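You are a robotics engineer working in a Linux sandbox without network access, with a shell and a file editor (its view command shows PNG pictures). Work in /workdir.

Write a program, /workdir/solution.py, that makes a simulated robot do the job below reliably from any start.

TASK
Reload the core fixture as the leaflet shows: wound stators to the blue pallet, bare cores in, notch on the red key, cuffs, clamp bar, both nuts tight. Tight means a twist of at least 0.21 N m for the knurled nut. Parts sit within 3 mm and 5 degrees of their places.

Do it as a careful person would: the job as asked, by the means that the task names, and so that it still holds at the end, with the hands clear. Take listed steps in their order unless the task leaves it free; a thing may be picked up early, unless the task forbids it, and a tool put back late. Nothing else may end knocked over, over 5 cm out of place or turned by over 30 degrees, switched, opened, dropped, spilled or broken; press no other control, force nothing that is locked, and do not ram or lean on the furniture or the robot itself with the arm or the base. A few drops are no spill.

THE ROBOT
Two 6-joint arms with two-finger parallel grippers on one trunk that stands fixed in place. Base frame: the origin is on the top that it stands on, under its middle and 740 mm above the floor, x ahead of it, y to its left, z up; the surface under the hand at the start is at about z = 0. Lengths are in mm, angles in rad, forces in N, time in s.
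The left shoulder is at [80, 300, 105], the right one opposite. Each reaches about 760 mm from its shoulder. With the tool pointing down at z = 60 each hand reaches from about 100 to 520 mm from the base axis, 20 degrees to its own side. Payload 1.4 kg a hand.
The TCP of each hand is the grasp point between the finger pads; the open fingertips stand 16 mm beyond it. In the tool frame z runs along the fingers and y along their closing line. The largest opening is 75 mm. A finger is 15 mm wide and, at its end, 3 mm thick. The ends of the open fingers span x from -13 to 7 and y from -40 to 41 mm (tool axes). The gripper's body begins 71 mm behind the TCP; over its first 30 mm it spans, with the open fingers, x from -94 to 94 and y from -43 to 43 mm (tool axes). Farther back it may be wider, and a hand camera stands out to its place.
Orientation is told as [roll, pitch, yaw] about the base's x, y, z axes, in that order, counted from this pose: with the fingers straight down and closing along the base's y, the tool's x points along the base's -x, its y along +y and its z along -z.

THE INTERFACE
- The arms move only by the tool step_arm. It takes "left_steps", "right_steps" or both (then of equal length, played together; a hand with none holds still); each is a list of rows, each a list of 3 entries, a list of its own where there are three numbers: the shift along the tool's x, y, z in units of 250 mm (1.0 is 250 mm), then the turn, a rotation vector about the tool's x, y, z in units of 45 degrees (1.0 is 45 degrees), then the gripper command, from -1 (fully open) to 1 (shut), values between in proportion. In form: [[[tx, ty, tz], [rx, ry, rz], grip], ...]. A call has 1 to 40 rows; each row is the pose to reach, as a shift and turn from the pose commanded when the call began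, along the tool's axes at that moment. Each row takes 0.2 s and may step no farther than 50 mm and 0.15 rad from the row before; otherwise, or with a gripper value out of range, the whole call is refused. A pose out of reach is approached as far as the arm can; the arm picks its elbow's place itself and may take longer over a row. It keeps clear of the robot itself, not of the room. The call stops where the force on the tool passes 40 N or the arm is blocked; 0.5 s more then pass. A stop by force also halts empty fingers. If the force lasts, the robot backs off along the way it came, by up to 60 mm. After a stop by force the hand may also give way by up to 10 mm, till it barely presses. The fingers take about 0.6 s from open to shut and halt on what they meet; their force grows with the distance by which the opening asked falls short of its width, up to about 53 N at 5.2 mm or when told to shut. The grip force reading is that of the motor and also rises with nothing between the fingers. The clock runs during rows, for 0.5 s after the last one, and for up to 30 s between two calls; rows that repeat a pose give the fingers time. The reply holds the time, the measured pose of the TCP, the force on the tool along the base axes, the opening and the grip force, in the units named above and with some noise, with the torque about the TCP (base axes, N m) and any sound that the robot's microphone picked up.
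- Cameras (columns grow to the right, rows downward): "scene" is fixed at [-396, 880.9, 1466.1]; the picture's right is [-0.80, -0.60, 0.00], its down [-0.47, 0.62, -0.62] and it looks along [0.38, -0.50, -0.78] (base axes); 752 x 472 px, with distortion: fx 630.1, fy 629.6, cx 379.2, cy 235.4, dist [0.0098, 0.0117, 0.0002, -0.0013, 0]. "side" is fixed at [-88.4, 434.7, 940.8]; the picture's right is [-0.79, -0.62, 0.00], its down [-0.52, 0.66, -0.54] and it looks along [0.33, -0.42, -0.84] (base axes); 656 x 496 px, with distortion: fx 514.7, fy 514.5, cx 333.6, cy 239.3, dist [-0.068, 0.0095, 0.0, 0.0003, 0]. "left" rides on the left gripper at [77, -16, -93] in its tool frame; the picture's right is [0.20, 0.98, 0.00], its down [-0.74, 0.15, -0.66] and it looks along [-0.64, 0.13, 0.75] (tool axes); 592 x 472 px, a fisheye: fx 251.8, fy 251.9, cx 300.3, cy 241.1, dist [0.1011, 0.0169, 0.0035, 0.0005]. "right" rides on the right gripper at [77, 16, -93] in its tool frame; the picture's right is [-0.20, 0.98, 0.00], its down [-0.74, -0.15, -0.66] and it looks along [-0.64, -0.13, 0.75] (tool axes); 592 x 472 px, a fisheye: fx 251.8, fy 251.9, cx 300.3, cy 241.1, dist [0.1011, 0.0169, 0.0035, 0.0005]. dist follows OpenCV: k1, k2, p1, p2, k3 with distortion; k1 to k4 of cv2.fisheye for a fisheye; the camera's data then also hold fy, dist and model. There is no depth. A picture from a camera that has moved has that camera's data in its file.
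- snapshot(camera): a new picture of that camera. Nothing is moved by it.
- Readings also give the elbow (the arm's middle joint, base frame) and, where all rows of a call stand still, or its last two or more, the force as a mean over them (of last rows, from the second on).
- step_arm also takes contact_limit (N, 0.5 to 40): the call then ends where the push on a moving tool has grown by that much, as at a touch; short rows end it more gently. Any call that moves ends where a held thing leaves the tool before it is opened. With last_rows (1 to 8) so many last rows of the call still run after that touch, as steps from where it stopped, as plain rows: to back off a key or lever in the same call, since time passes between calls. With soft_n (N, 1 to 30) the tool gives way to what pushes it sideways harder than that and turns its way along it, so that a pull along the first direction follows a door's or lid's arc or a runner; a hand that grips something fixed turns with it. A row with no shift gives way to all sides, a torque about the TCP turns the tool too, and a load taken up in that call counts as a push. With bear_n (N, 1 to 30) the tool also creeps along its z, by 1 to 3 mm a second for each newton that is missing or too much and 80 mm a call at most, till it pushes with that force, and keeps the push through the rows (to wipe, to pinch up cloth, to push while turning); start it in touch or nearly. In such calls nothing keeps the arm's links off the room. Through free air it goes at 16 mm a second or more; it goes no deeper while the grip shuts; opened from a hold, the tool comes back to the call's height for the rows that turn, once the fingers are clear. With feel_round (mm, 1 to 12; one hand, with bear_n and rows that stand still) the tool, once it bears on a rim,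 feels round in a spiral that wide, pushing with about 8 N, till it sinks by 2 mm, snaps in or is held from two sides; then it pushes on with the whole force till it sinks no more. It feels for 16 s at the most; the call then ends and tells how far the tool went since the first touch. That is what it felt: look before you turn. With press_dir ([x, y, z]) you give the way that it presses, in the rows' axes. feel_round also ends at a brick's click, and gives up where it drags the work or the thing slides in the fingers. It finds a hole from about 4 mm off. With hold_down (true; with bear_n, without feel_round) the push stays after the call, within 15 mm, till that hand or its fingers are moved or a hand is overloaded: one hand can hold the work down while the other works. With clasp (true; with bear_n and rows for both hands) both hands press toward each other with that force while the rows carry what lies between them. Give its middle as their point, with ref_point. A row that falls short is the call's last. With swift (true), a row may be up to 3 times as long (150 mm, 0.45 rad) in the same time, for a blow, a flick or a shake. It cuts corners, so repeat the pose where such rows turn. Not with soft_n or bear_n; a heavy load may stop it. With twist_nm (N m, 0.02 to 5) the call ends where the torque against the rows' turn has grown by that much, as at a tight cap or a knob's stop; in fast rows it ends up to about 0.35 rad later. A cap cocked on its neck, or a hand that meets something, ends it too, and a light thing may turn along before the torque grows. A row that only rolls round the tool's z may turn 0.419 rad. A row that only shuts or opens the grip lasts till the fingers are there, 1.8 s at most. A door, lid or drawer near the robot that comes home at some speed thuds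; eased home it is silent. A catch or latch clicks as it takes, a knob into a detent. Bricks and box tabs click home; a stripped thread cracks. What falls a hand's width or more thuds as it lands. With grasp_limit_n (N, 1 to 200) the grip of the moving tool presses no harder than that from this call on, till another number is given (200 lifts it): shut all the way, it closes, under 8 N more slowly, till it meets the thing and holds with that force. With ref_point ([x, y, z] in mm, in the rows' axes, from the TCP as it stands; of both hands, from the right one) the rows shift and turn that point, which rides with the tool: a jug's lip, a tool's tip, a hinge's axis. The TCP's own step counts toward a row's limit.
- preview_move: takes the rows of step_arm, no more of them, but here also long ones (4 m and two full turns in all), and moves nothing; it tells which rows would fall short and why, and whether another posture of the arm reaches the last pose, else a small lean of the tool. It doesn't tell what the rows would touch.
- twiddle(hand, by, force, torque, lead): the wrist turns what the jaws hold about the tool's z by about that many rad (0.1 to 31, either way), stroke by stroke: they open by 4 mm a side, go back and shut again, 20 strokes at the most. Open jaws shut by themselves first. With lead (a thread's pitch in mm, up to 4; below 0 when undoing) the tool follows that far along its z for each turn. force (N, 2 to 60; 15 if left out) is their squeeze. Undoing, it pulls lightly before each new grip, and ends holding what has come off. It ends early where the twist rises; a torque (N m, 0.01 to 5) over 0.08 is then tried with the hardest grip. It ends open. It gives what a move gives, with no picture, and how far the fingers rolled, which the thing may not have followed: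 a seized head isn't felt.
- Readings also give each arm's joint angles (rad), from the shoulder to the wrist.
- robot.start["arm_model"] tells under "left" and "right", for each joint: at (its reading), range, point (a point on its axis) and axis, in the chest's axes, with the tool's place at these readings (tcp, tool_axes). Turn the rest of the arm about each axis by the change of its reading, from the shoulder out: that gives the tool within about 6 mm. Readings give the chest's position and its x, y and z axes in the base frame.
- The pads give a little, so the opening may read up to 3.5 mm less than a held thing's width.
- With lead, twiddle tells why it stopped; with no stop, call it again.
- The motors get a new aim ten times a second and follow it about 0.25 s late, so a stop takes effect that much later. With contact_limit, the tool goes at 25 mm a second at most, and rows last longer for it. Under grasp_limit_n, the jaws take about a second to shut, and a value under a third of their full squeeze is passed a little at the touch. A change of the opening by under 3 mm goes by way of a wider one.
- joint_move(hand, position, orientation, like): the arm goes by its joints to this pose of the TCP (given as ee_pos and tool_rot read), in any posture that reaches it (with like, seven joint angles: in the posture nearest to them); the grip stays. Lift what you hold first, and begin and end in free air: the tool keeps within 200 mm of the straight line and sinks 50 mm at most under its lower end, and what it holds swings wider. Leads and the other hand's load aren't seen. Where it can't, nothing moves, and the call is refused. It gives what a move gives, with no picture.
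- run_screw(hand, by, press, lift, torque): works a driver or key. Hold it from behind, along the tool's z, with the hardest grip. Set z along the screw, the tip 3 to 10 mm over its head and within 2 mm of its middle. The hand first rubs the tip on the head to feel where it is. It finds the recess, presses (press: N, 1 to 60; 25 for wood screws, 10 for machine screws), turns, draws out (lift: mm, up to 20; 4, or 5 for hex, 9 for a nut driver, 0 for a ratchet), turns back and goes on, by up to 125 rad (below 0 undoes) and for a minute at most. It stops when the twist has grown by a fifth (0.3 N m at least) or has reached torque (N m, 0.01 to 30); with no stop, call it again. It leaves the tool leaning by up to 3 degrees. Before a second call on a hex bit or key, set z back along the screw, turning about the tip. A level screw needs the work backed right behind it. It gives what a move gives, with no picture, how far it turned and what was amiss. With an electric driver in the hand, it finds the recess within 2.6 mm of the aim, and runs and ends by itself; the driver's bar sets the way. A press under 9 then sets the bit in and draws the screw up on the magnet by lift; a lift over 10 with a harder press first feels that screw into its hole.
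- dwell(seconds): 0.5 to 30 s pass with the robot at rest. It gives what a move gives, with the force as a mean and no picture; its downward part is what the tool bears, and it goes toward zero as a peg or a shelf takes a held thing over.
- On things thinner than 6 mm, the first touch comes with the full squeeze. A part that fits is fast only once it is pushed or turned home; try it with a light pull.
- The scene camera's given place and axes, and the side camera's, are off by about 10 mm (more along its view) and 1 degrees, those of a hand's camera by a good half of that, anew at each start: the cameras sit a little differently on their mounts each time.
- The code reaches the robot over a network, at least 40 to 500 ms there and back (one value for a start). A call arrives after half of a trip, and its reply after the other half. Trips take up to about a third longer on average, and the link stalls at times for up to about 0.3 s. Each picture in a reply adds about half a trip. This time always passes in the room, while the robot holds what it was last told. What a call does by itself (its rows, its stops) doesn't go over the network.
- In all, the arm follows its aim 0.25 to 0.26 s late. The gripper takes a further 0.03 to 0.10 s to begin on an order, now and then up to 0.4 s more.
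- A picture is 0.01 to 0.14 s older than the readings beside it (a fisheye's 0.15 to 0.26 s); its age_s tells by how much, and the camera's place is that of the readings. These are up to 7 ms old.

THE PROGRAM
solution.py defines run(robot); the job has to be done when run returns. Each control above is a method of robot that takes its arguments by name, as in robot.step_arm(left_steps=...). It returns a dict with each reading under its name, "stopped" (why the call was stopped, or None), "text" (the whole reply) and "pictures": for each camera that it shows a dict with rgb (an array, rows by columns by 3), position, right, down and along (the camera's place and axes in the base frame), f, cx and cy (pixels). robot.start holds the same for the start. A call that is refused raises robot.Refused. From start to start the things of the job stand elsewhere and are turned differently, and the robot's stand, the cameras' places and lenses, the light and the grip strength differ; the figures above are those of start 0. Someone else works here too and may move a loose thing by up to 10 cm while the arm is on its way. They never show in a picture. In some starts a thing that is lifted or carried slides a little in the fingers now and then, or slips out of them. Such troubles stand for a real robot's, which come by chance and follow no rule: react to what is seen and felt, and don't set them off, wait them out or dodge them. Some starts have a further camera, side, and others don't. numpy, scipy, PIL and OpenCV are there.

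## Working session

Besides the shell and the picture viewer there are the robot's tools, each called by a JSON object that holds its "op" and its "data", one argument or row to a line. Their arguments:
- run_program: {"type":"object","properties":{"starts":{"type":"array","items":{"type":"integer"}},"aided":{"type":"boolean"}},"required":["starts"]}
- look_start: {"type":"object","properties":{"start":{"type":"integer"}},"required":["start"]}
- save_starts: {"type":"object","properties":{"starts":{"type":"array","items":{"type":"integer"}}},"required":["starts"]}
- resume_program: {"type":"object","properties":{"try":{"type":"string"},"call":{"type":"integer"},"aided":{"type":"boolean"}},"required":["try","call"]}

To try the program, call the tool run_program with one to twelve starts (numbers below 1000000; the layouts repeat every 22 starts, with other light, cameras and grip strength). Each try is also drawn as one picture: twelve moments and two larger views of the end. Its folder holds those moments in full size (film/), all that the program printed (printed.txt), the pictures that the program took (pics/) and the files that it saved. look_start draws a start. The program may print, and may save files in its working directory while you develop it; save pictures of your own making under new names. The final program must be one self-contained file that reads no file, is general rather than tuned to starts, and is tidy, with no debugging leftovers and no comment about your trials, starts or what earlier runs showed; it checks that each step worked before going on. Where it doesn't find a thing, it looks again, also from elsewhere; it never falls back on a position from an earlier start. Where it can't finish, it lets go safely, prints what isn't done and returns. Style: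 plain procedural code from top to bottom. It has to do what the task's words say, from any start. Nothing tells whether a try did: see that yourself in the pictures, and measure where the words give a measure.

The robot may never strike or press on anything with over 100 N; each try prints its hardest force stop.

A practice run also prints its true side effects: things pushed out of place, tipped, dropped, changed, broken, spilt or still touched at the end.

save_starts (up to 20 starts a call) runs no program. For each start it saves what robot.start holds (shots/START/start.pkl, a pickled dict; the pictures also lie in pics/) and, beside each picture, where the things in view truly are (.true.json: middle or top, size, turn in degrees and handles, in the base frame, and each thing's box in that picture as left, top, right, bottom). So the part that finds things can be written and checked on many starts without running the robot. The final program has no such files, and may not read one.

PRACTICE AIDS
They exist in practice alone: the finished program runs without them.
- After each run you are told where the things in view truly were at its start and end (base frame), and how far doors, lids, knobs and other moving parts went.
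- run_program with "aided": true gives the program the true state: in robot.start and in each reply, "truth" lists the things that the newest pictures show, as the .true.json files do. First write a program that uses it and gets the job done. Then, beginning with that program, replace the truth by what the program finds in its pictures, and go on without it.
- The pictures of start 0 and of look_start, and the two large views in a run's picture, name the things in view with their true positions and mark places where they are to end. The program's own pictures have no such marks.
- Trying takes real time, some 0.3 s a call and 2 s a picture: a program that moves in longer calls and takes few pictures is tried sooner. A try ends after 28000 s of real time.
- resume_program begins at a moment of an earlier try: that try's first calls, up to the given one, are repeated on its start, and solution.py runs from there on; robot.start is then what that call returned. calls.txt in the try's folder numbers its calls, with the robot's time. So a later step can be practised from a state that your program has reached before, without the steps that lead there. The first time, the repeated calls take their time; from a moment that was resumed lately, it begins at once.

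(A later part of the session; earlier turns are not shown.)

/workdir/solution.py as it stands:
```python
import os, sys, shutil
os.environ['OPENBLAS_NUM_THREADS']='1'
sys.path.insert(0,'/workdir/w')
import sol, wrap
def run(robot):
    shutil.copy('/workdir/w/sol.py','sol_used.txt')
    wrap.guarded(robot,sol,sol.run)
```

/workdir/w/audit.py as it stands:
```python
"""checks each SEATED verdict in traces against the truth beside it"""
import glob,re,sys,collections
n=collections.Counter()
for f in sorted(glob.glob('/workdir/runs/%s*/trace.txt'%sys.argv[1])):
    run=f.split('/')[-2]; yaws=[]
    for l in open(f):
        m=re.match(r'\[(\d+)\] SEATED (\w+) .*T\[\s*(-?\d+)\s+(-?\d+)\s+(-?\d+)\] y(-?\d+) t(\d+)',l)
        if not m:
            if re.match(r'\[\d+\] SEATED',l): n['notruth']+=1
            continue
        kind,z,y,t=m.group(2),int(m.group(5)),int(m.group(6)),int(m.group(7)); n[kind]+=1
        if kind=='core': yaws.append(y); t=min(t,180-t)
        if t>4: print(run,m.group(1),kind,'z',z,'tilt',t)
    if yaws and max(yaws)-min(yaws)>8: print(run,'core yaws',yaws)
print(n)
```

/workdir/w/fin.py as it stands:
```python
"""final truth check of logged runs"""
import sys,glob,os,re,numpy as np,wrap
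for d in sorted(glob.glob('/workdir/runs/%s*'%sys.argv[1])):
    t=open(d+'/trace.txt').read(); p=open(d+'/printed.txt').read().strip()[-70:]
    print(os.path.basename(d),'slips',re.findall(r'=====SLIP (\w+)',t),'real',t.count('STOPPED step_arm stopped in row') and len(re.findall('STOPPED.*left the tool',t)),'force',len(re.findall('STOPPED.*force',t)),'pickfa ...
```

{"op": "run_program", "data": {
  "starts": [406,409,410,411,412,413,414,415,416,417,418,419],
  "aided": true
}}

```text
start 406: the program ran to its end; ended at 1061 s after 372 calls; force stops 0; side effects: none; picture: runs/037_start406/film.png
truly, at the start (base frame, mm): small wound stator middle [310.0, -80.0, 30.0], turned 100.0 degrees; small bare core middle [131.0, 188.0, 13.0], turned 119.0 degrees; nylon cuff middle [342.0, -173.0, 9.0], turned -78.0 degrees; small wound stator middle [147.0, 81.0, 25.0], turned 136.0 degrees; small bare core middle [245.0, 43.0, 17.0], turned -61.0 degrees; nylon cuff middle [465.0, 111.0, 9.0], turned -138.0 degrees; small wound stator middle [336.0, -280.0, 31.0], turned -12.0 degrees; small bare core middle [97.0, -101.0, 13.0], turned -63.0 degrees; nylon cuff middle [354.0, -324.0, 12.0], turned -64.0 degrees; small wound stator middle [379.0, -464.0, 29.0], turned 17.0 degrees; small bare core middle [144.0, -9.0, 13.0], turned -156.0 degrees; nylon cuff middle [164.0, -219.0, 9.0], turned -78.0 degrees; clamp bar middle [446.0, -193.0, 16.0], turned -88.0 degrees; knurled nut middle [424.0, -428.0, 9.0], turned -105.0 degrees; knurled nut middle [315.0, -240.0, 9.0], turned 8.0 degrees; mandrel nut middle [390.0, 345.0, 12.0], turned -90.0 degrees
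truly, at the end (base frame, mm): small wound stator middle [319.0, -494.0, 35.0], turned 59.0 degrees; small bare core middle [245.0, -54.0, 43.0], turned -89.0 degrees; nylon cuff middle [245.0, -222.0, 57.0], turned -2.0 degrees; small wound stator middle [241.0, -493.0, 35.0], turned 91.0 degrees; small bare core middle [245.0, -222.0, 43.0], turned -90.0 degrees; nylon cuff middle [245.0, -54.0, 57.0], turned -127.0 degrees; small wound stator middle [241.0, -416.0, 35.0], turned -63.0 degrees; small bare core middle [245.0, -306.0, 43.0], turned -90.0 degrees; nylon cuff middle [245.0, -306.0, 57.0], turned -89.0 degrees; small wound stator middle [319.0, -416.0, 35.0], turned -115.0 degrees; small bare core middle [245.0, -138.0, 43.0], turned -90.0 degrees; nylon cuff middle [245.0, -138.0, 57.0], turned 20.0 degrees; clamp bar middle [245.0, -181.0, 82.0], turned -90.0 degrees; knurled nut middle [245.0, -96.0, 83.0], turned 123.0 degrees; knurled nut middle [245.0, -264.0, 83.0], turned 131.0 degrees; red pole middle [239.0, 497.0, 25.0], turned 180.0 degrees
The fixture is reloaded.

start 409: the program ran to its end; ended at 1192 s after 387 calls; force stops 0; side effects: none; picture: runs/037_start409/film.png
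truly, at the start (base frame, mm): small wound stator middle [148.0, 4.0, 25.0], turned 25.0 degrees; small bare core middle [106.0, 173.0, 13.0], turned -103.0 degrees; nylon cuff middle [356.0, 52.0, 9.0], turned -97.0 degrees; small wound stator middle [314.0, -38.0, 31.0], turned -66.0 degrees; small bare core middle [160.0, 294.0, 13.0], turned 87.0 degrees; nylon cuff middle [361.0, -41.0, 13.0], turned -101.0 degrees; small wound stator middle [397.0, -336.0, 25.0], turned 138.0 degrees; small bare core middle [429.0, 195.0, 17.0], turned 37.0 degrees; nylon cuff middle [351.0, -135.0, 9.0], turned 127.0 degrees; small wound stator middle [311.0, -215.0, 30.0], turned -99.0 degrees; small bare core middle [335.0, 242.0, 17.0], turned -105.0 degrees; nylon cuff middle [115.0, -142.0, 9.0], turned -146.0 degrees; clamp bar middle [452.0, -100.0, 16.0], turned -82.0 degrees; knurled nut middle [481.0, -331.0, 9.0], turned 38.0 degrees; knurled nut middle [443.0, -439.0, 9.0], turned 87.0 degrees; grey core tray middle [375.0, 194.0, 7.0], turned -95.0 degrees
truly, at the end (base frame, mm): small wound stator middle [319.0, -394.0, 35.0], turned -41.0 degrees; small bare core middle [245.0, -206.0, 43.0], turned -91.0 degrees; nylon cuff middle [245.0, 47.0, 57.0], turned -142.0 degrees; small wound stator middle [241.0, -394.0, 35.0], turned 25.0 degrees; small bare core middle [245.0, -38.0, 43.0], turned -90.0 degrees; nylon cuff middle [245.0, -38.0, 57.0], turned -24.0 degrees; small wound stator middle [319.0, -316.0, 35.0], turned -164.0 degrees; small bare core middle [245.0, -122.0, 43.0], turned -90.0 degrees; nylon cuff middle [245.0, -122.0, 57.0], turned -134.0 degrees; small wound stator middle [241.0, -316.0, 35.0], turned -52.0 degrees; small bare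 core middle [245.0, 46.0, 43.0], turned -90.0 degrees; nylon cuff middle [245.0, -206.0, 57.0], turned 10.0 degrees; clamp bar middle [245.0, -79.0, 82.0], turned -90.0 degrees; knurled nut middle [245.0, 4.0, 83.0], turned -69.0 degrees; knurled nut middle [245.0, -164.0, 83.0], turned -109.0 degrees; blue pole middle [239.0, 473.0, 25.0], turned 180.0 degrees
The fixture is reloaded.

start 410: the program ran to its end; ended at 1130 s after 389 calls; force stops 0; side effects: none; picture: runs/037_start410/film.png
truly, at the start (base frame, mm): small wound stator middle [316.0, -145.0, 32.0], turned 75.0 degrees; small bare core middle [441.0, 26.0, 13.0], turned 114.0 degrees; nylon cuff middle [166.0, -183.0, 9.0], turned -82.0 degrees; small wound stator middle [145.0, 18.0, 25.0], turned 80.0 degrees; small bare core middle [339.0, 215.0, 13.0], turned 117.0 degrees; nylon cuff middle [320.0, -185.0, 13.0], turned -92.0 degrees; small wound stator middle [280.0, -370.0, 38.0], turned -147.0 degrees; small bare core middle [105.0, 114.0, 13.0], turned 74.0 degrees; nylon cuff middle [320.0, -68.0, 9.0], turned 49.0 degrees; small wound stator middle [486.0, -493.0, 33.0], turned 164.0 degrees; small bare core middle [244.0, 47.0, 17.0], turned 153.0 degrees; nylon cuff middle [170.0, -259.0, 9.0], turned -89.0 degrees; clamp bar middle [447.0, -209.0, 16.0], turned -92.0 degrees; knurled nut middle [347.0, -351.0, 9.0], turned -56.0 degrees; knurled nut middle [509.0, -461.0, 9.0], turned -112.0 degrees; mandrel nut middle [390.0, 345.0, 12.0], turned -90.0 degrees
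truly, at the end (base frame, mm): small wound stator middle [319.0, -494.0, 35.0], turned 70.0 degrees; small bare core middle [245.0, -306.0, 43.0], turned -89.0 degrees; nylon cuff middle [245.0, -138.0, 57.0], turned 46.0 degrees; small wound stator middle [241.0, -494.0, 35.0], turned 153.0 degrees; small bare core middle [245.0, -54.0, 43.0], turned -90.0 degrees; nylon cuff middle [245.0, -306.0, 57.0], turned -160.0 degrees; small wound stator middle [319.0, -416.0, 35.0], turned -166.0 degrees; small bare core middle [245.0, -138.0, 43.0], turned -90.0 degrees; nylon cuff middle [245.0, -54.0, 57.0], turned 144.0 degrees; small wound stator middle [241.0, -416.0, 35.0], turned -177.0 degrees; small bare core middle [245.0, -222.0, 43.0], turned -90.0 degrees; nylon cuff middle [245.0, -222.0, 57.0], turned -21.0 degrees; clamp bar middle [245.0, -181.0, 82.0], turned -90.0 degrees; knurled nut middle [245.0, -96.0, 83.0], turned 23.0 degrees; knurled nut middle [245.0, -264.0, 83.0], turned 135.0 degrees; red pole middle [239.0, 497.0, 25.0], turned 180.0 degrees
The fixture is reloaded.

start 411: the program ran to its end; ended at 1224 s after 418 calls; force stops 0; side effects: none; picture: runs/037_start411/film.png
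truly, at the start (base frame, mm): small wound stator middle [340.0, 81.0, 25.0], turned 2.0 degrees; small bare core middle [325.0, 289.0, 17.0], turned -67.0 degrees; nylon cuff middle [334.0, 190.0, 9.0], turned -96.0 degrees; small wound stator middle [382.0, -260.0, 33.0], turned 95.0 degrees; small bare core middle [331.0, 519.0, 13.0], turned -10.0 degrees; nylon cuff middle [359.0, 144.0, 9.0], turned 174.0 degrees; small wound stator middle [128.0, 159.0, 28.0], turned -149.0 degrees; small bare core middle [230.0, 390.0, 17.0], turned 171.0 degrees; nylon cuff middle [144.0, 82.0, 9.0], turned 155.0 degrees; small wound stator middle [320.0, -77.0, 31.0], turned 83.0 degrees; small bare core middle [492.0, 306.0, 13.0], turned -85.0 degrees; nylon cuff middle [361.0, -91.0, 13.0], turned -137.0 degrees; clamp bar middle [430.0, 70.0, 16.0], turned -90.0 degrees; knurled nut middle [485.0, 143.0, 9.0], turned 75.0 degrees; knurled nut middle [408.0, -235.0, 11.0], turned 175.0 degrees; grey core tray middle [283.0, 335.0, 7.0], turned -92.0 degrees
truly, at the end (base frame, mm): small wound stator middle [241.0, -244.0, 35.0], turned -175.0 degrees; small bare core middle [245.0, 112.0, 43.0], turned -90.0 degrees; nylon cuff middle [244.0, 112.0, 57.0], turned -158.0 degrees; small wound stator middle [320.0, -244.0, 35.0], turned 103.0 degrees; small bare core middle [245.0, -56.0, 43.0], turned -90.0 degrees; nylon cuff middle [244.0, 28.0, 57.0], turned 127.0 degrees; small wound stator middle [240.0, -166.0, 35.0], turned 34.0 degrees; small bare core middle [245.0, 196.0, 43.0], turned -91.0 degrees; nylon cuff middle [245.0, -56.0, 57.0], turned 106.0 degrees; small wound stator middle [319.0, -166.0, 35.0], turned -82.0 degrees; small bare core middle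 [245.0, 28.0, 43.0], turned -90.0 degrees; nylon cuff middle [245.0, 196.0, 57.0], turned 114.0 degrees; clamp bar middle [245.0, 71.0, 82.0], turned -90.0 degrees; knurled nut middle [245.0, 154.0, 83.0], turned 77.0 degrees; knurled nut middle [245.0, -14.0, 83.0], turned -47.0 degrees; blue pole middle [239.0, 623.0, 25.0], turned 180.0 degrees
The fixture is reloaded.

start 412: the program ran to its end; ended at 1170 s after 456 calls; force stops 0; side effects: none; picture: runs/037_start412/film.png
truly, at the start (base frame, mm): small wound stator middle [165.0, 231.0, 25.0], turned 100.0 degrees; small bare core middle [292.0, 247.0, 17.0], turned -61.0 degrees; nylon cuff middle [472.0, 266.0, 9.0], turned -49.0 degrees; small wound stator middle [147.0, -77.0, 32.0], turned 20.0 degrees; small bare core middle [468.0, 364.0, 13.0], turned 4.0 degrees; nylon cuff middle [106.0, 140.0, 9.0], turned -21.0 degrees; small wound stator middle [357.0, -337.0, 42.0], turned 80.0 degrees; small bare core middle [103.0, 41.0, 13.0], turned 12.0 degrees; nylon cuff middle [329.0, -59.0, 9.0], turned 95.0 degrees; small wound stator middle [330.0, 95.0, 25.0], turned 93.0 degrees; small bare core middle [255.0, 468.0, 13.0], turned -162.0 degrees; nylon cuff middle [320.0, -141.0, 9.0], turned -37.0 degrees; clamp bar middle [430.0, 20.0, 16.0], turned -90.0 degrees; knurled nut middle [377.0, -345.0, 9.0], turned -172.0 degrees; knurled nut middle [181.0, -56.0, 9.0], turned -105.0 degrees; grey core tray middle [287.0, 300.0, 7.0], turned -90.0 degrees
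truly, at the end (base frame, mm): small wound stator middle [241.0, -294.0, 35.0], turned 40.0 degrees; small bare core middle [245.0, 62.0, 43.0], turned -90.0 degrees; nylon cuff middle [245.0, 62.0, 57.0], turned -141.0 degrees; small wound stator middle [241.0, -216.0, 35.0], turned -88.0 degrees; small bare core middle [245.0, -22.0, 43.0], turned -89.0 degrees; nylon cuff middle [246.0, 146.0, 57.0], turned -81.0 degrees; small wound stator middle [319.0, -294.0, 35.0], turned 66.0 degrees; small bare core middle [245.0, -106.0, 43.0], turned -90.0 degrees; nylon cuff middle [245.0, -106.0, 57.0], turned -111.0 degrees; small wound stator middle [319.0, -216.0, 35.0], turned -171.0 degrees; small bare core middle [245.0, 146.0, 43.0], turned -91.0 degrees; nylon cuff middle [245.0, -23.0, 57.0], turned 69.0 degrees; clamp bar middle [245.0, 21.0, 82.0], turned -90.0 degrees; knurled nut middle [245.0, -64.0, 83.0], turned 25.0 degrees; knurled nut middle [245.0, 104.0, 83.0], turned 136.0 degrees; blue pole middle [239.0, 573.0, 25.0], turned 180.0 degrees
The fixture is reloaded.

start 413: the program ran to its end; ended at 1209 s after 401 calls; force stops 0; side effects: none; picture: runs/037_start413/film.png
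truly, at the start (base frame, mm): small wound stator middle [246.0, 241.0, 33.0], turned 73.0 degrees; small bare core middle [340.0, 314.0, 17.0], turned -119.0 degrees; nylon cuff middle [431.0, 343.0, 9.0], turned -113.0 degrees; small wound stator middle [306.0, 15.0, 31.0], turned -104.0 degrees; small bare core middle [291.0, 462.0, 13.0], turned 107.0 degrees; nylon cuff middle [316.0, 101.0, 9.0], turned -53.0 degrees; small wound stator middle [349.0, -24.0, 25.0], turned 69.0 degrees; small bare core middle [97.0, 167.0, 13.0], turned -156.0 degrees; nylon cuff middle [173.0, -142.0, 9.0], turned 130.0 degrees; small wound stator middle [161.0, 1.0, 25.0], turned -93.0 degrees; small bare core middle [197.0, 441.0, 13.0], turned -58.0 degrees; nylon cuff middle [310.0, -84.0, 10.0], turned 49.0 degrees; clamp bar middle [453.0, 69.0, 16.0], turned -96.0 degrees; knurled nut middle [412.0, -131.0, 9.0], turned -37.0 degrees; knurled nut middle [385.0, -288.0, 9.0], turned 156.0 degrees; grey core tray middle [287.0, 300.0, 7.0], turned -90.0 degrees
truly, at the end (base frame, mm): small wound stator middle [241.0, -216.0, 35.0], turned -76.0 degrees; small bare core middle [245.0, 146.0, 43.0], turned -91.0 degrees; nylon cuff middle [244.0, 146.0, 57.0], turned -130.0 degrees; small wound stator middle [319.0, -216.0, 35.0], turned -103.0 degrees; small bare core middle [245.0, -106.0, 43.0], turned -90.0 degrees; nylon cuff middle [245.0, 62.0, 57.0], turned -140.0 degrees; small wound stator middle [319.0, -294.0, 35.0], turned 166.0 degrees; small bare core middle [245.0, -22.0, 43.0], turned -90.0 degrees; nylon cuff middle [244.0, -22.0, 57.0], turned -154.0 degrees; small wound stator middle [241.0, -294.0, 35.0], turned 143.0 degrees; small bare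 core middle [245.0, 62.0, 43.0], turned -90.0 degrees; nylon cuff middle [245.0, -106.0, 57.0], turned 142.0 degrees; clamp bar middle [245.0, 20.0, 82.0], turned -90.0 degrees; knurled nut middle [245.0, 104.0, 83.0], turned 140.0 degrees; knurled nut middle [245.0, -64.0, 83.0], turned -30.0 degrees; blue pole middle [239.0, 573.0, 25.0], turned 180.0 degrees
The fixture is reloaded.

start 414: the program ran to its end; ended at 1074 s after 435 calls; force stops 0; side effects: none; picture: runs/037_start414/film.png
truly, at the start (base frame, mm): small wound stator middle [330.0, -143.0, 25.0], turned 125.0 degrees; small bare core middle [331.0, 156.0, 17.0], turned -65.0 degrees; nylon cuff middle [497.0, 128.0, 9.0], turned -73.0 degrees; small wound stator middle [447.0, -283.0, 25.0], turned 179.0 degrees; small bare core middle [355.0, 54.0, 13.0], turned 88.0 degrees; nylon cuff middle [364.0, -29.0, 9.0], turned -85.0 degrees; small wound stator middle [354.0, -24.0, 42.0], turned 83.0 degrees; small bare core middle [113.0, 76.0, 13.0], turned -21.0 degrees; nylon cuff middle [377.0, -441.0, 9.0], turned -158.0 degrees; small wound stator middle [182.0, -235.0, 30.0], turned -99.0 degrees; small bare core middle [297.0, 354.0, 13.0], turned -119.0 degrees; nylon cuff middle [348.0, -197.0, 9.0], turned -78.0 degrees; clamp bar middle [430.0, -80.0, 16.0], turned -90.0 degrees; knurled nut middle [172.0, -59.0, 9.0], turned 40.0 degrees; knurled nut middle [377.0, -297.0, 9.0], turned 165.0 degrees; mandrel nut middle [390.0, 445.0, 12.0], turned -90.0 degrees
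truly, at the end (base frame, mm): small wound stator middle [319.0, -394.0, 35.0], turned 158.0 degrees; small bare core middle [245.0, -38.0, 43.0], turned -90.0 degrees; nylon cuff middle [245.0, 46.0, 57.0], turned 107.0 degrees; small wound stator middle [319.0, -316.0, 35.0], turned 167.0 degrees; small bare core middle [245.0, -122.0, 43.0], turned -90.0 degrees; nylon cuff middle [245.0, -122.0, 57.0], turned 16.0 degrees; small wound stator middle [241.0, -394.0, 35.0], turned -175.0 degrees; small bare core middle [245.0, -206.0, 43.0], turned -91.0 degrees; nylon cuff middle [245.0, -38.0, 57.0], turned 92.0 degrees; small wound stator middle [241.0, -316.0, 35.0], turned -44.0 degrees; small bare core middle [245.0, 46.0, 43.0], turned -91.0 degrees; nylon cuff middle [245.0, -206.0, 57.0], turned -178.0 degrees; clamp bar middle [245.0, -79.0, 82.0], turned -90.0 degrees; knurled nut middle [245.0, 4.0, 83.0], turned 67.0 degrees; knurled nut middle [245.0, -164.0, 83.0], turned -50.0 degrees; blue pole middle [239.0, 473.0, 25.0], turned 180.0 degrees
The fixture is reloaded.

start 415: the program ran to its end; ended at 1069 s after 409 calls; force stops 0; side effects: none; picture: runs/037_start415/film.png
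truly, at the start (base frame, mm): small wound stator middle [310.0, 128.0, 30.0], turned 129.0 degrees; small bare core middle [98.0, 492.0, 13.0], turned 18.0 degrees; nylon cuff middle [144.0, 190.0, 9.0], turned 160.0 degrees; small wound stator middle [161.0, 94.0, 25.0], turned -78.0 degrees; small bare core middle [498.0, 435.0, 13.0], turned 26.0 degrees; nylon cuff middle [381.0, -87.0, 9.0], turned -92.0 degrees; small wound stator middle [446.0, -102.0, 25.0], turned -164.0 degrees; small bare core middle [177.0, 341.0, 13.0], turned 38.0 degrees; nylon cuff middle [342.0, 59.0, 9.0], turned -107.0 degrees; small wound stator middle [302.0, -46.0, 31.0], turned 138.0 degrees; small bare core middle [203.0, 572.0, 13.0], turned 92.0 degrees; nylon cuff middle [143.0, -8.0, 9.0], turned 58.0 degrees; clamp bar middle [454.0, 155.0, 16.0], turned -79.0 degrees; knurled nut middle [480.0, -219.0, 9.0], turned 14.0 degrees; knurled nut middle [376.0, -225.0, 9.0], turned 177.0 degrees; grey core tray middle [295.0, 390.0, 7.0], turned -91.0 degrees
truly, at the end (base frame, mm): small wound stator middle [241.0, -116.0, 35.0], turned 158.0 degrees; small bare core middle [245.0, 162.0, 43.0], turned -90.0 degrees; nylon cuff middle [244.0, 78.0, 57.0], turned 70.0 degrees; small wound stator middle [241.0, -194.0, 35.0], turned -145.0 degrees; small bare core middle [245.0, -6.0, 43.0], turned -90.0 degrees; nylon cuff middle [245.0, -6.0, 57.0], turned -8.0 degrees; small wound stator middle [319.0, -194.0, 35.0], turned 159.0 degrees; small bare core middle [245.0, 246.0, 43.0], turned -90.0 degrees; nylon cuff middle [245.0, 162.0, 58.0], turned -168.0 degrees; small wound stator middle [319.0, -115.0, 35.0], turned 120.0 degrees; small bare core middle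 [245.0, 78.0, 43.0], turned -90.0 degrees; nylon cuff middle [245.0, 246.0, 57.0], turned -145.0 degrees; clamp bar middle [245.0, 120.0, 82.0], turned -90.0 degrees; knurled nut middle [245.0, 204.0, 83.0], turned 149.0 degrees; knurled nut middle [245.0, 36.0, 83.0], turned 5.0 degrees; grey core tray middle [295.0, 390.0, 7.0], turned -91.0 degrees
The fixture is reloaded.

start 416: the program ran to its end; ended at 1192 s after 410 calls; force stops 0; side effects: none; picture: runs/037_start416/film.png
truly, at the start (base frame, mm): small wound stator middle [308.0, 161.0, 29.0], turned -82.0 degrees; small bare core middle [170.0, 49.0, 13.0], turned -89.0 degrees; nylon cuff middle [349.0, 28.0, 9.0], turned -122.0 degrees; small wound stator middle [319.0, 82.0, 28.0], turned 52.0 degrees; small bare core middle [431.0, 259.0, 13.0], turned -161.0 degrees; nylon cuff middle [435.0, 152.0, 9.0], turned 1.0 degrees; small wound stator middle [356.0, -81.0, 25.0], turned -173.0 degrees; small bare core middle [144.0, 155.0, 13.0], turned -173.0 degrees; nylon cuff middle [83.0, -123.0, 9.0], turned -112.0 degrees; small wound stator middle [328.0, -246.0, 25.0], turned -127.0 degrees; small bare core middle [308.0, 236.0, 17.0], turned 88.0 degrees; nylon cuff middle [545.0, -242.0, 9.0], turned -117.0 degrees; clamp bar middle [446.0, -67.0, 16.0], turned -89.0 degrees; knurled nut middle [316.0, -115.0, 9.0], turned -23.0 degrees; knurled nut middle [405.0, -342.0, 9.0], turned 163.0 degrees; mandrel nut middle [390.0, 445.0, 12.0], turned -90.0 degrees
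truly, at the end (base frame, mm): small wound stator middle [241.0, -316.0, 35.0], turned -16.0 degrees; small bare core middle [245.0, -122.0, 43.0], turned -91.0 degrees; nylon cuff middle [245.0, -38.0, 57.0], turned -24.0 degrees; small wound stator middle [241.0, -394.0, 35.0], turned -63.0 degrees; small bare core middle [245.0, 46.0, 43.0], turned -91.0 degrees; nylon cuff middle [245.0, 46.0, 57.0], turned -3.0 degrees; small wound stator middle [319.0, -394.0, 35.0], turned 16.0 degrees; small bare core middle [245.0, -206.0, 43.0], turned -91.0 degrees; nylon cuff middle [245.0, -206.0, 57.0], turned 164.0 degrees; small wound stator middle [319.0, -316.0, 35.0], turned 143.0 degrees; small bare core middle [245.0, -38.0, 43.0], turned -90.0 degrees; nylon cuff middle [245.0, -122.0, 57.0], turned 23.0 degrees; clamp bar middle [245.0, -79.0, 82.0], turned -90.0 degrees; knurled nut middle [245.0, -164.0, 83.0], turned 109.0 degrees; knurled nut middle [245.0, 4.0, 83.0], turned -138.0 degrees; blue pole middle [239.0, 473.0, 25.0], turned 180.0 degrees
The fixture is reloaded.

start 417: the program ran to its end; ended at 1166 s after 425 calls; force stops 0; side effects: none; picture: runs/037_start417/film.png
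truly, at the start (base frame, mm): small wound stator middle [321.0, -347.0, 25.0], turned -136.0 degrees; small bare core middle [526.0, 127.0, 13.0], turned -55.0 degrees; nylon cuff middle [123.0, -123.0, 9.0], turned 170.0 degrees; small wound stator middle [437.0, 84.0, 25.0], turned 76.0 degrees; small bare core middle [327.0, -53.0, 13.0], turned 120.0 degrees; nylon cuff middle [342.0, -135.0, 9.0], turned -85.0 degrees; small wound stator middle [154.0, -25.0, 25.0], turned -172.0 degrees; small bare core middle [246.0, 92.0, 17.0], turned -80.0 degrees; nylon cuff middle [342.0, -223.0, 9.0], turned 119.0 degrees; small wound stator middle [402.0, -496.0, 25.0], turned 138.0 degrees; small bare core middle [68.0, 147.0, 13.0], turned 32.0 degrees; nylon cuff middle [372.0, -266.0, 9.0], turned -77.0 degrees; clamp bar middle [426.0, -136.0, 16.0], turned -90.0 degrees; knurled nut middle [185.0, -332.0, 9.0], turned 38.0 degrees; knurled nut middle [416.0, -417.0, 9.0], turned -156.0 degrees; mandrel nut middle [390.0, 345.0, 12.0], turned -90.0 degrees
truly, at the end (base frame, mm): small wound stator middle [319.0, -416.0, 35.0], turned 48.0 degrees; small bare core middle [245.0, -54.0, 43.0], turned -90.0 degrees; nylon cuff middle [245.0, -54.0, 57.0], turned 178.0 degrees; small wound stator middle [241.0, -416.0, 35.0], turned 60.0 degrees; small bare core middle [245.0, -222.0, 43.0], turned -90.0 degrees; nylon cuff middle [245.0, -138.0, 57.0], turned -95.0 degrees; small wound stator middle [241.0, -494.0, 35.0], turned 115.0 degrees; small bare core middle [245.0, -306.0, 43.0], turned -90.0 degrees; nylon cuff middle [245.0, -222.0, 57.0], turned -135.0 degrees; small wound stator middle [319.0, -494.0, 35.0], turned 91.0 degrees; small bare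 core middle [245.0, -138.0, 43.0], turned -90.0 degrees; nylon cuff middle [245.0, -306.0, 57.0], turned -118.0 degrees; clamp bar middle [245.0, -179.0, 82.0], turned -90.0 degrees; knurled nut middle [245.0, -96.0, 83.0], turned 124.0 degrees; knurled nut middle [245.0, -264.0, 83.0], turned 23.0 degrees; red pole middle [239.0, 497.0, 25.0], turned 180.0 degrees
The fixture is reloaded.

start 418: the program ran to its end; ended at 1093 s after 429 calls; force stops 0; side effects: none; picture: runs/037_start418/film.png
truly, at the start (base frame, mm): small wound stator middle [166.0, -111.0, 25.0], turned 169.0 degrees; small bare core middle [286.0, 208.0, 17.0], turned -22.0 degrees; nylon cuff middle [326.0, 52.0, 9.0], turned -103.0 degrees; small wound stator middle [342.0, -258.0, 29.0], turned 70.0 degrees; small bare core middle [95.0, 128.0, 13.0], turned -107.0 degrees; nylon cuff middle [334.0, -27.0, 9.0], turned 13.0 degrees; small wound stator middle [466.0, -348.0, 25.0], turned 11.0 degrees; small bare core middle [474.0, 251.0, 13.0], turned -158.0 degrees; nylon cuff middle [345.0, -202.0, 9.0], turned 145.0 degrees; small wound stator middle [350.0, -143.0, 25.0], turned -112.0 degrees; small bare core middle [189.0, 341.0, 13.0], turned 109.0 degrees; nylon cuff middle [151.0, -11.0, 9.0], turned -58.0 degrees; clamp bar middle [431.0, -88.0, 16.0], turned -88.0 degrees; knurled nut middle [189.0, -289.0, 9.0], turned 167.0 degrees; knurled nut middle [512.0, -359.0, 9.0], turned 128.0 degrees; mandrel nut middle [390.0, 445.0, 12.0], turned -90.0 degrees
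truly, at the end (base frame, mm): small wound stator middle [241.0, -394.0, 35.0], turned 123.0 degrees; small bare core middle [245.0, 46.0, 43.0], turned -90.0 degrees; nylon cuff middle [245.0, -122.0, 57.0], turned -5.0 degrees; small wound stator middle [319.0, -317.0, 35.0], turned 34.0 degrees; small bare core middle [245.0, -206.0, 43.0], turned -90.0 degrees; nylon cuff middle [244.0, 46.0, 57.0], turned -93.0 degrees; small wound stator middle [319.0, -394.0, 35.0], turned -9.0 degrees; small bare core middle [245.0, -122.0, 43.0], turned -90.0 degrees; nylon cuff middle [245.0, -206.0, 57.0], turned 68.0 degrees; small wound stator middle [241.0, -316.0, 35.0], turned -74.0 degrees; small bare core middle [245.0, -38.0, 43.0], turned -89.0 degrees; nylon cuff middle [244.0, -38.0, 57.0], turned -66.0 degrees; clamp bar middle [245.0, -79.0, 82.0], turned -90.0 degrees; knurled nut middle [245.0, -164.0, 83.0], turned 79.0 degrees; knurled nut middle [245.0, 4.0, 83.0], turned -122.0 degrees; blue pole middle [239.0, 473.0, 25.0], turned 180.0 degrees
The fixture is reloaded.

start 419: the program ran to its end; ended at 1108 s after 434 calls; force stops 0; side effects: none; picture: runs/037_start419/film.png
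truly, at the start (base frame, mm): small wound stator middle [161.0, 182.0, 29.0], turned 17.0 degrees; small bare core middle [258.0, 179.0, 17.0], turned -74.0 degrees; nylon cuff middle [154.0, -17.0, 9.0], turned 104.0 degrees; small wound stator middle [319.0, -127.0, 25.0], turned -121.0 degrees; small bare core middle [336.0, 50.0, 13.0], turned 98.0 degrees; nylon cuff middle [333.0, -33.0, 9.0], turned -99.0 degrees; small wound stator middle [381.0, -368.0, 29.0], turned -105.0 degrees; small bare core middle [473.0, 235.0, 13.0], turned -161.0 degrees; nylon cuff middle [482.0, 147.0, 9.0], turned -37.0 degrees; small wound stator middle [308.0, -31.0, 41.0], turned 6.0 degrees; small bare core middle [283.0, 264.0, 17.0], turned 22.0 degrees; nylon cuff middle [375.0, -292.0, 9.0], turned -106.0 degrees; clamp bar middle [430.0, -80.0, 16.0], turned -90.0 degrees; knurled nut middle [297.0, -267.0, 9.0], turned -12.0 degrees; knurled nut middle [359.0, -206.0, 9.0], turned 128.0 degrees; mandrel nut middle [390.0, 445.0, 12.0], turned -90.0 degrees
truly, at the end (base frame, mm): small wound stator middle [319.0, -316.0, 35.0], turned -50.0 degrees; small bare core middle [245.0, 46.0, 43.0], turned -90.0 degrees; nylon cuff middle [245.0, -205.0, 57.0], turned -84.0 degrees; small wound stator middle [241.0, -316.0, 35.0], turned 114.0 degrees; small bare core middle [245.0, -206.0, 43.0], turned -91.0 degrees; nylon cuff middle [245.0, -39.0, 57.0], turned -22.0 degrees; small wound stator middle [319.0, -394.0, 35.0], turned -60.0 degrees; small bare core middle [245.0, -122.0, 43.0], turned -90.0 degrees; nylon cuff middle [245.0, 46.0, 57.0], turned -2.0 degrees; small wound stator middle [241.0, -394.0, 35.0], turned -161.0 degrees; small bare core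 middle [245.0, -38.0, 43.0], turned -90.0 degrees; nylon cuff middle [245.0, -122.0, 57.0], turned -20.0 degrees; clamp bar middle [245.0, -79.0, 82.0], turned -90.0 degrees; knurled nut middle [245.0, 4.0, 83.0], turned -141.0 degrees; knurled nut middle [245.0, -164.0, 83.0], turned 154.0 degrees; blue pole middle [239.0, 473.0, 25.0], turned 180.0 degrees
The fixture is reloaded.
```

```bash
cd /workdir/w; cp final_024.py ../solution.py; python fin.py 037 2>&1 | tail -30; python audit.py 037 2>&1 | tail -60
```

```text
037_start406 slips [] real 0 force 0 pickfail 0 notseated 0 | [372] end 1360s real 52s cpu | The fixture is reloaded.
037_start409 slips [] real 0 force 0 pickfail 0 notseated 0 | [387] end 1559s real 52s cpu | The fixture is reloaded.
037_start410 slips [] real 0 force 0 pickfail 0 notseated 0 | [389] end 1436s real 58s cpu | The fixture is reloaded.
037_start411 slips [] real 0 force 0 pickfail 0 notseated 0 | [418] end 1571s real 71s cpu | The fixture is reloaded.
037_start412 slips [] real 1 force 0 pickfail 0 notseated 0 | [456] end 1535s real 75s cpu | The fixture is reloaded.
037_start413 slips [] real 0 force 0 pickfail 0 notseated 0 | [401] end 1541s real 69s cpu | The fixture is reloaded.
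037_start414 slips [] real 0 force 0 pickfail 0 notseated 0 | [435] end 1444s real 66s cpu | The fixture is reloaded.
037_start415 slips [] real 0 force 0 pickfail 0 notseated 0 | [409] end 1393s real 62s cpu | The fixture is reloaded.
037_start416 slips [] real 0 force 0 pickfail 0 notseated 0 | [410] end 1490s real 64s cpu | The fixture is reloaded.
037_start417 slips [] real 0 force 0 pickfail 0 notseated 0 | [425] end 1507s real 64s cpu | The fixture is reloaded.
037_start418 slips [] real 0 force 0 pickfail 1 notseated 0 | [429] end 1466s real 69s cpu | The fixture is reloaded.
037_start419 slips [] real 1 force 0 pickfail 1 notseated 0 | [434] end 1505s real 70s cpu | The fixture is reloaded.
Counter({'stator': 80, 'core': 60, 'cuff': 52, 'nut': 24, 'bar': 13})
```

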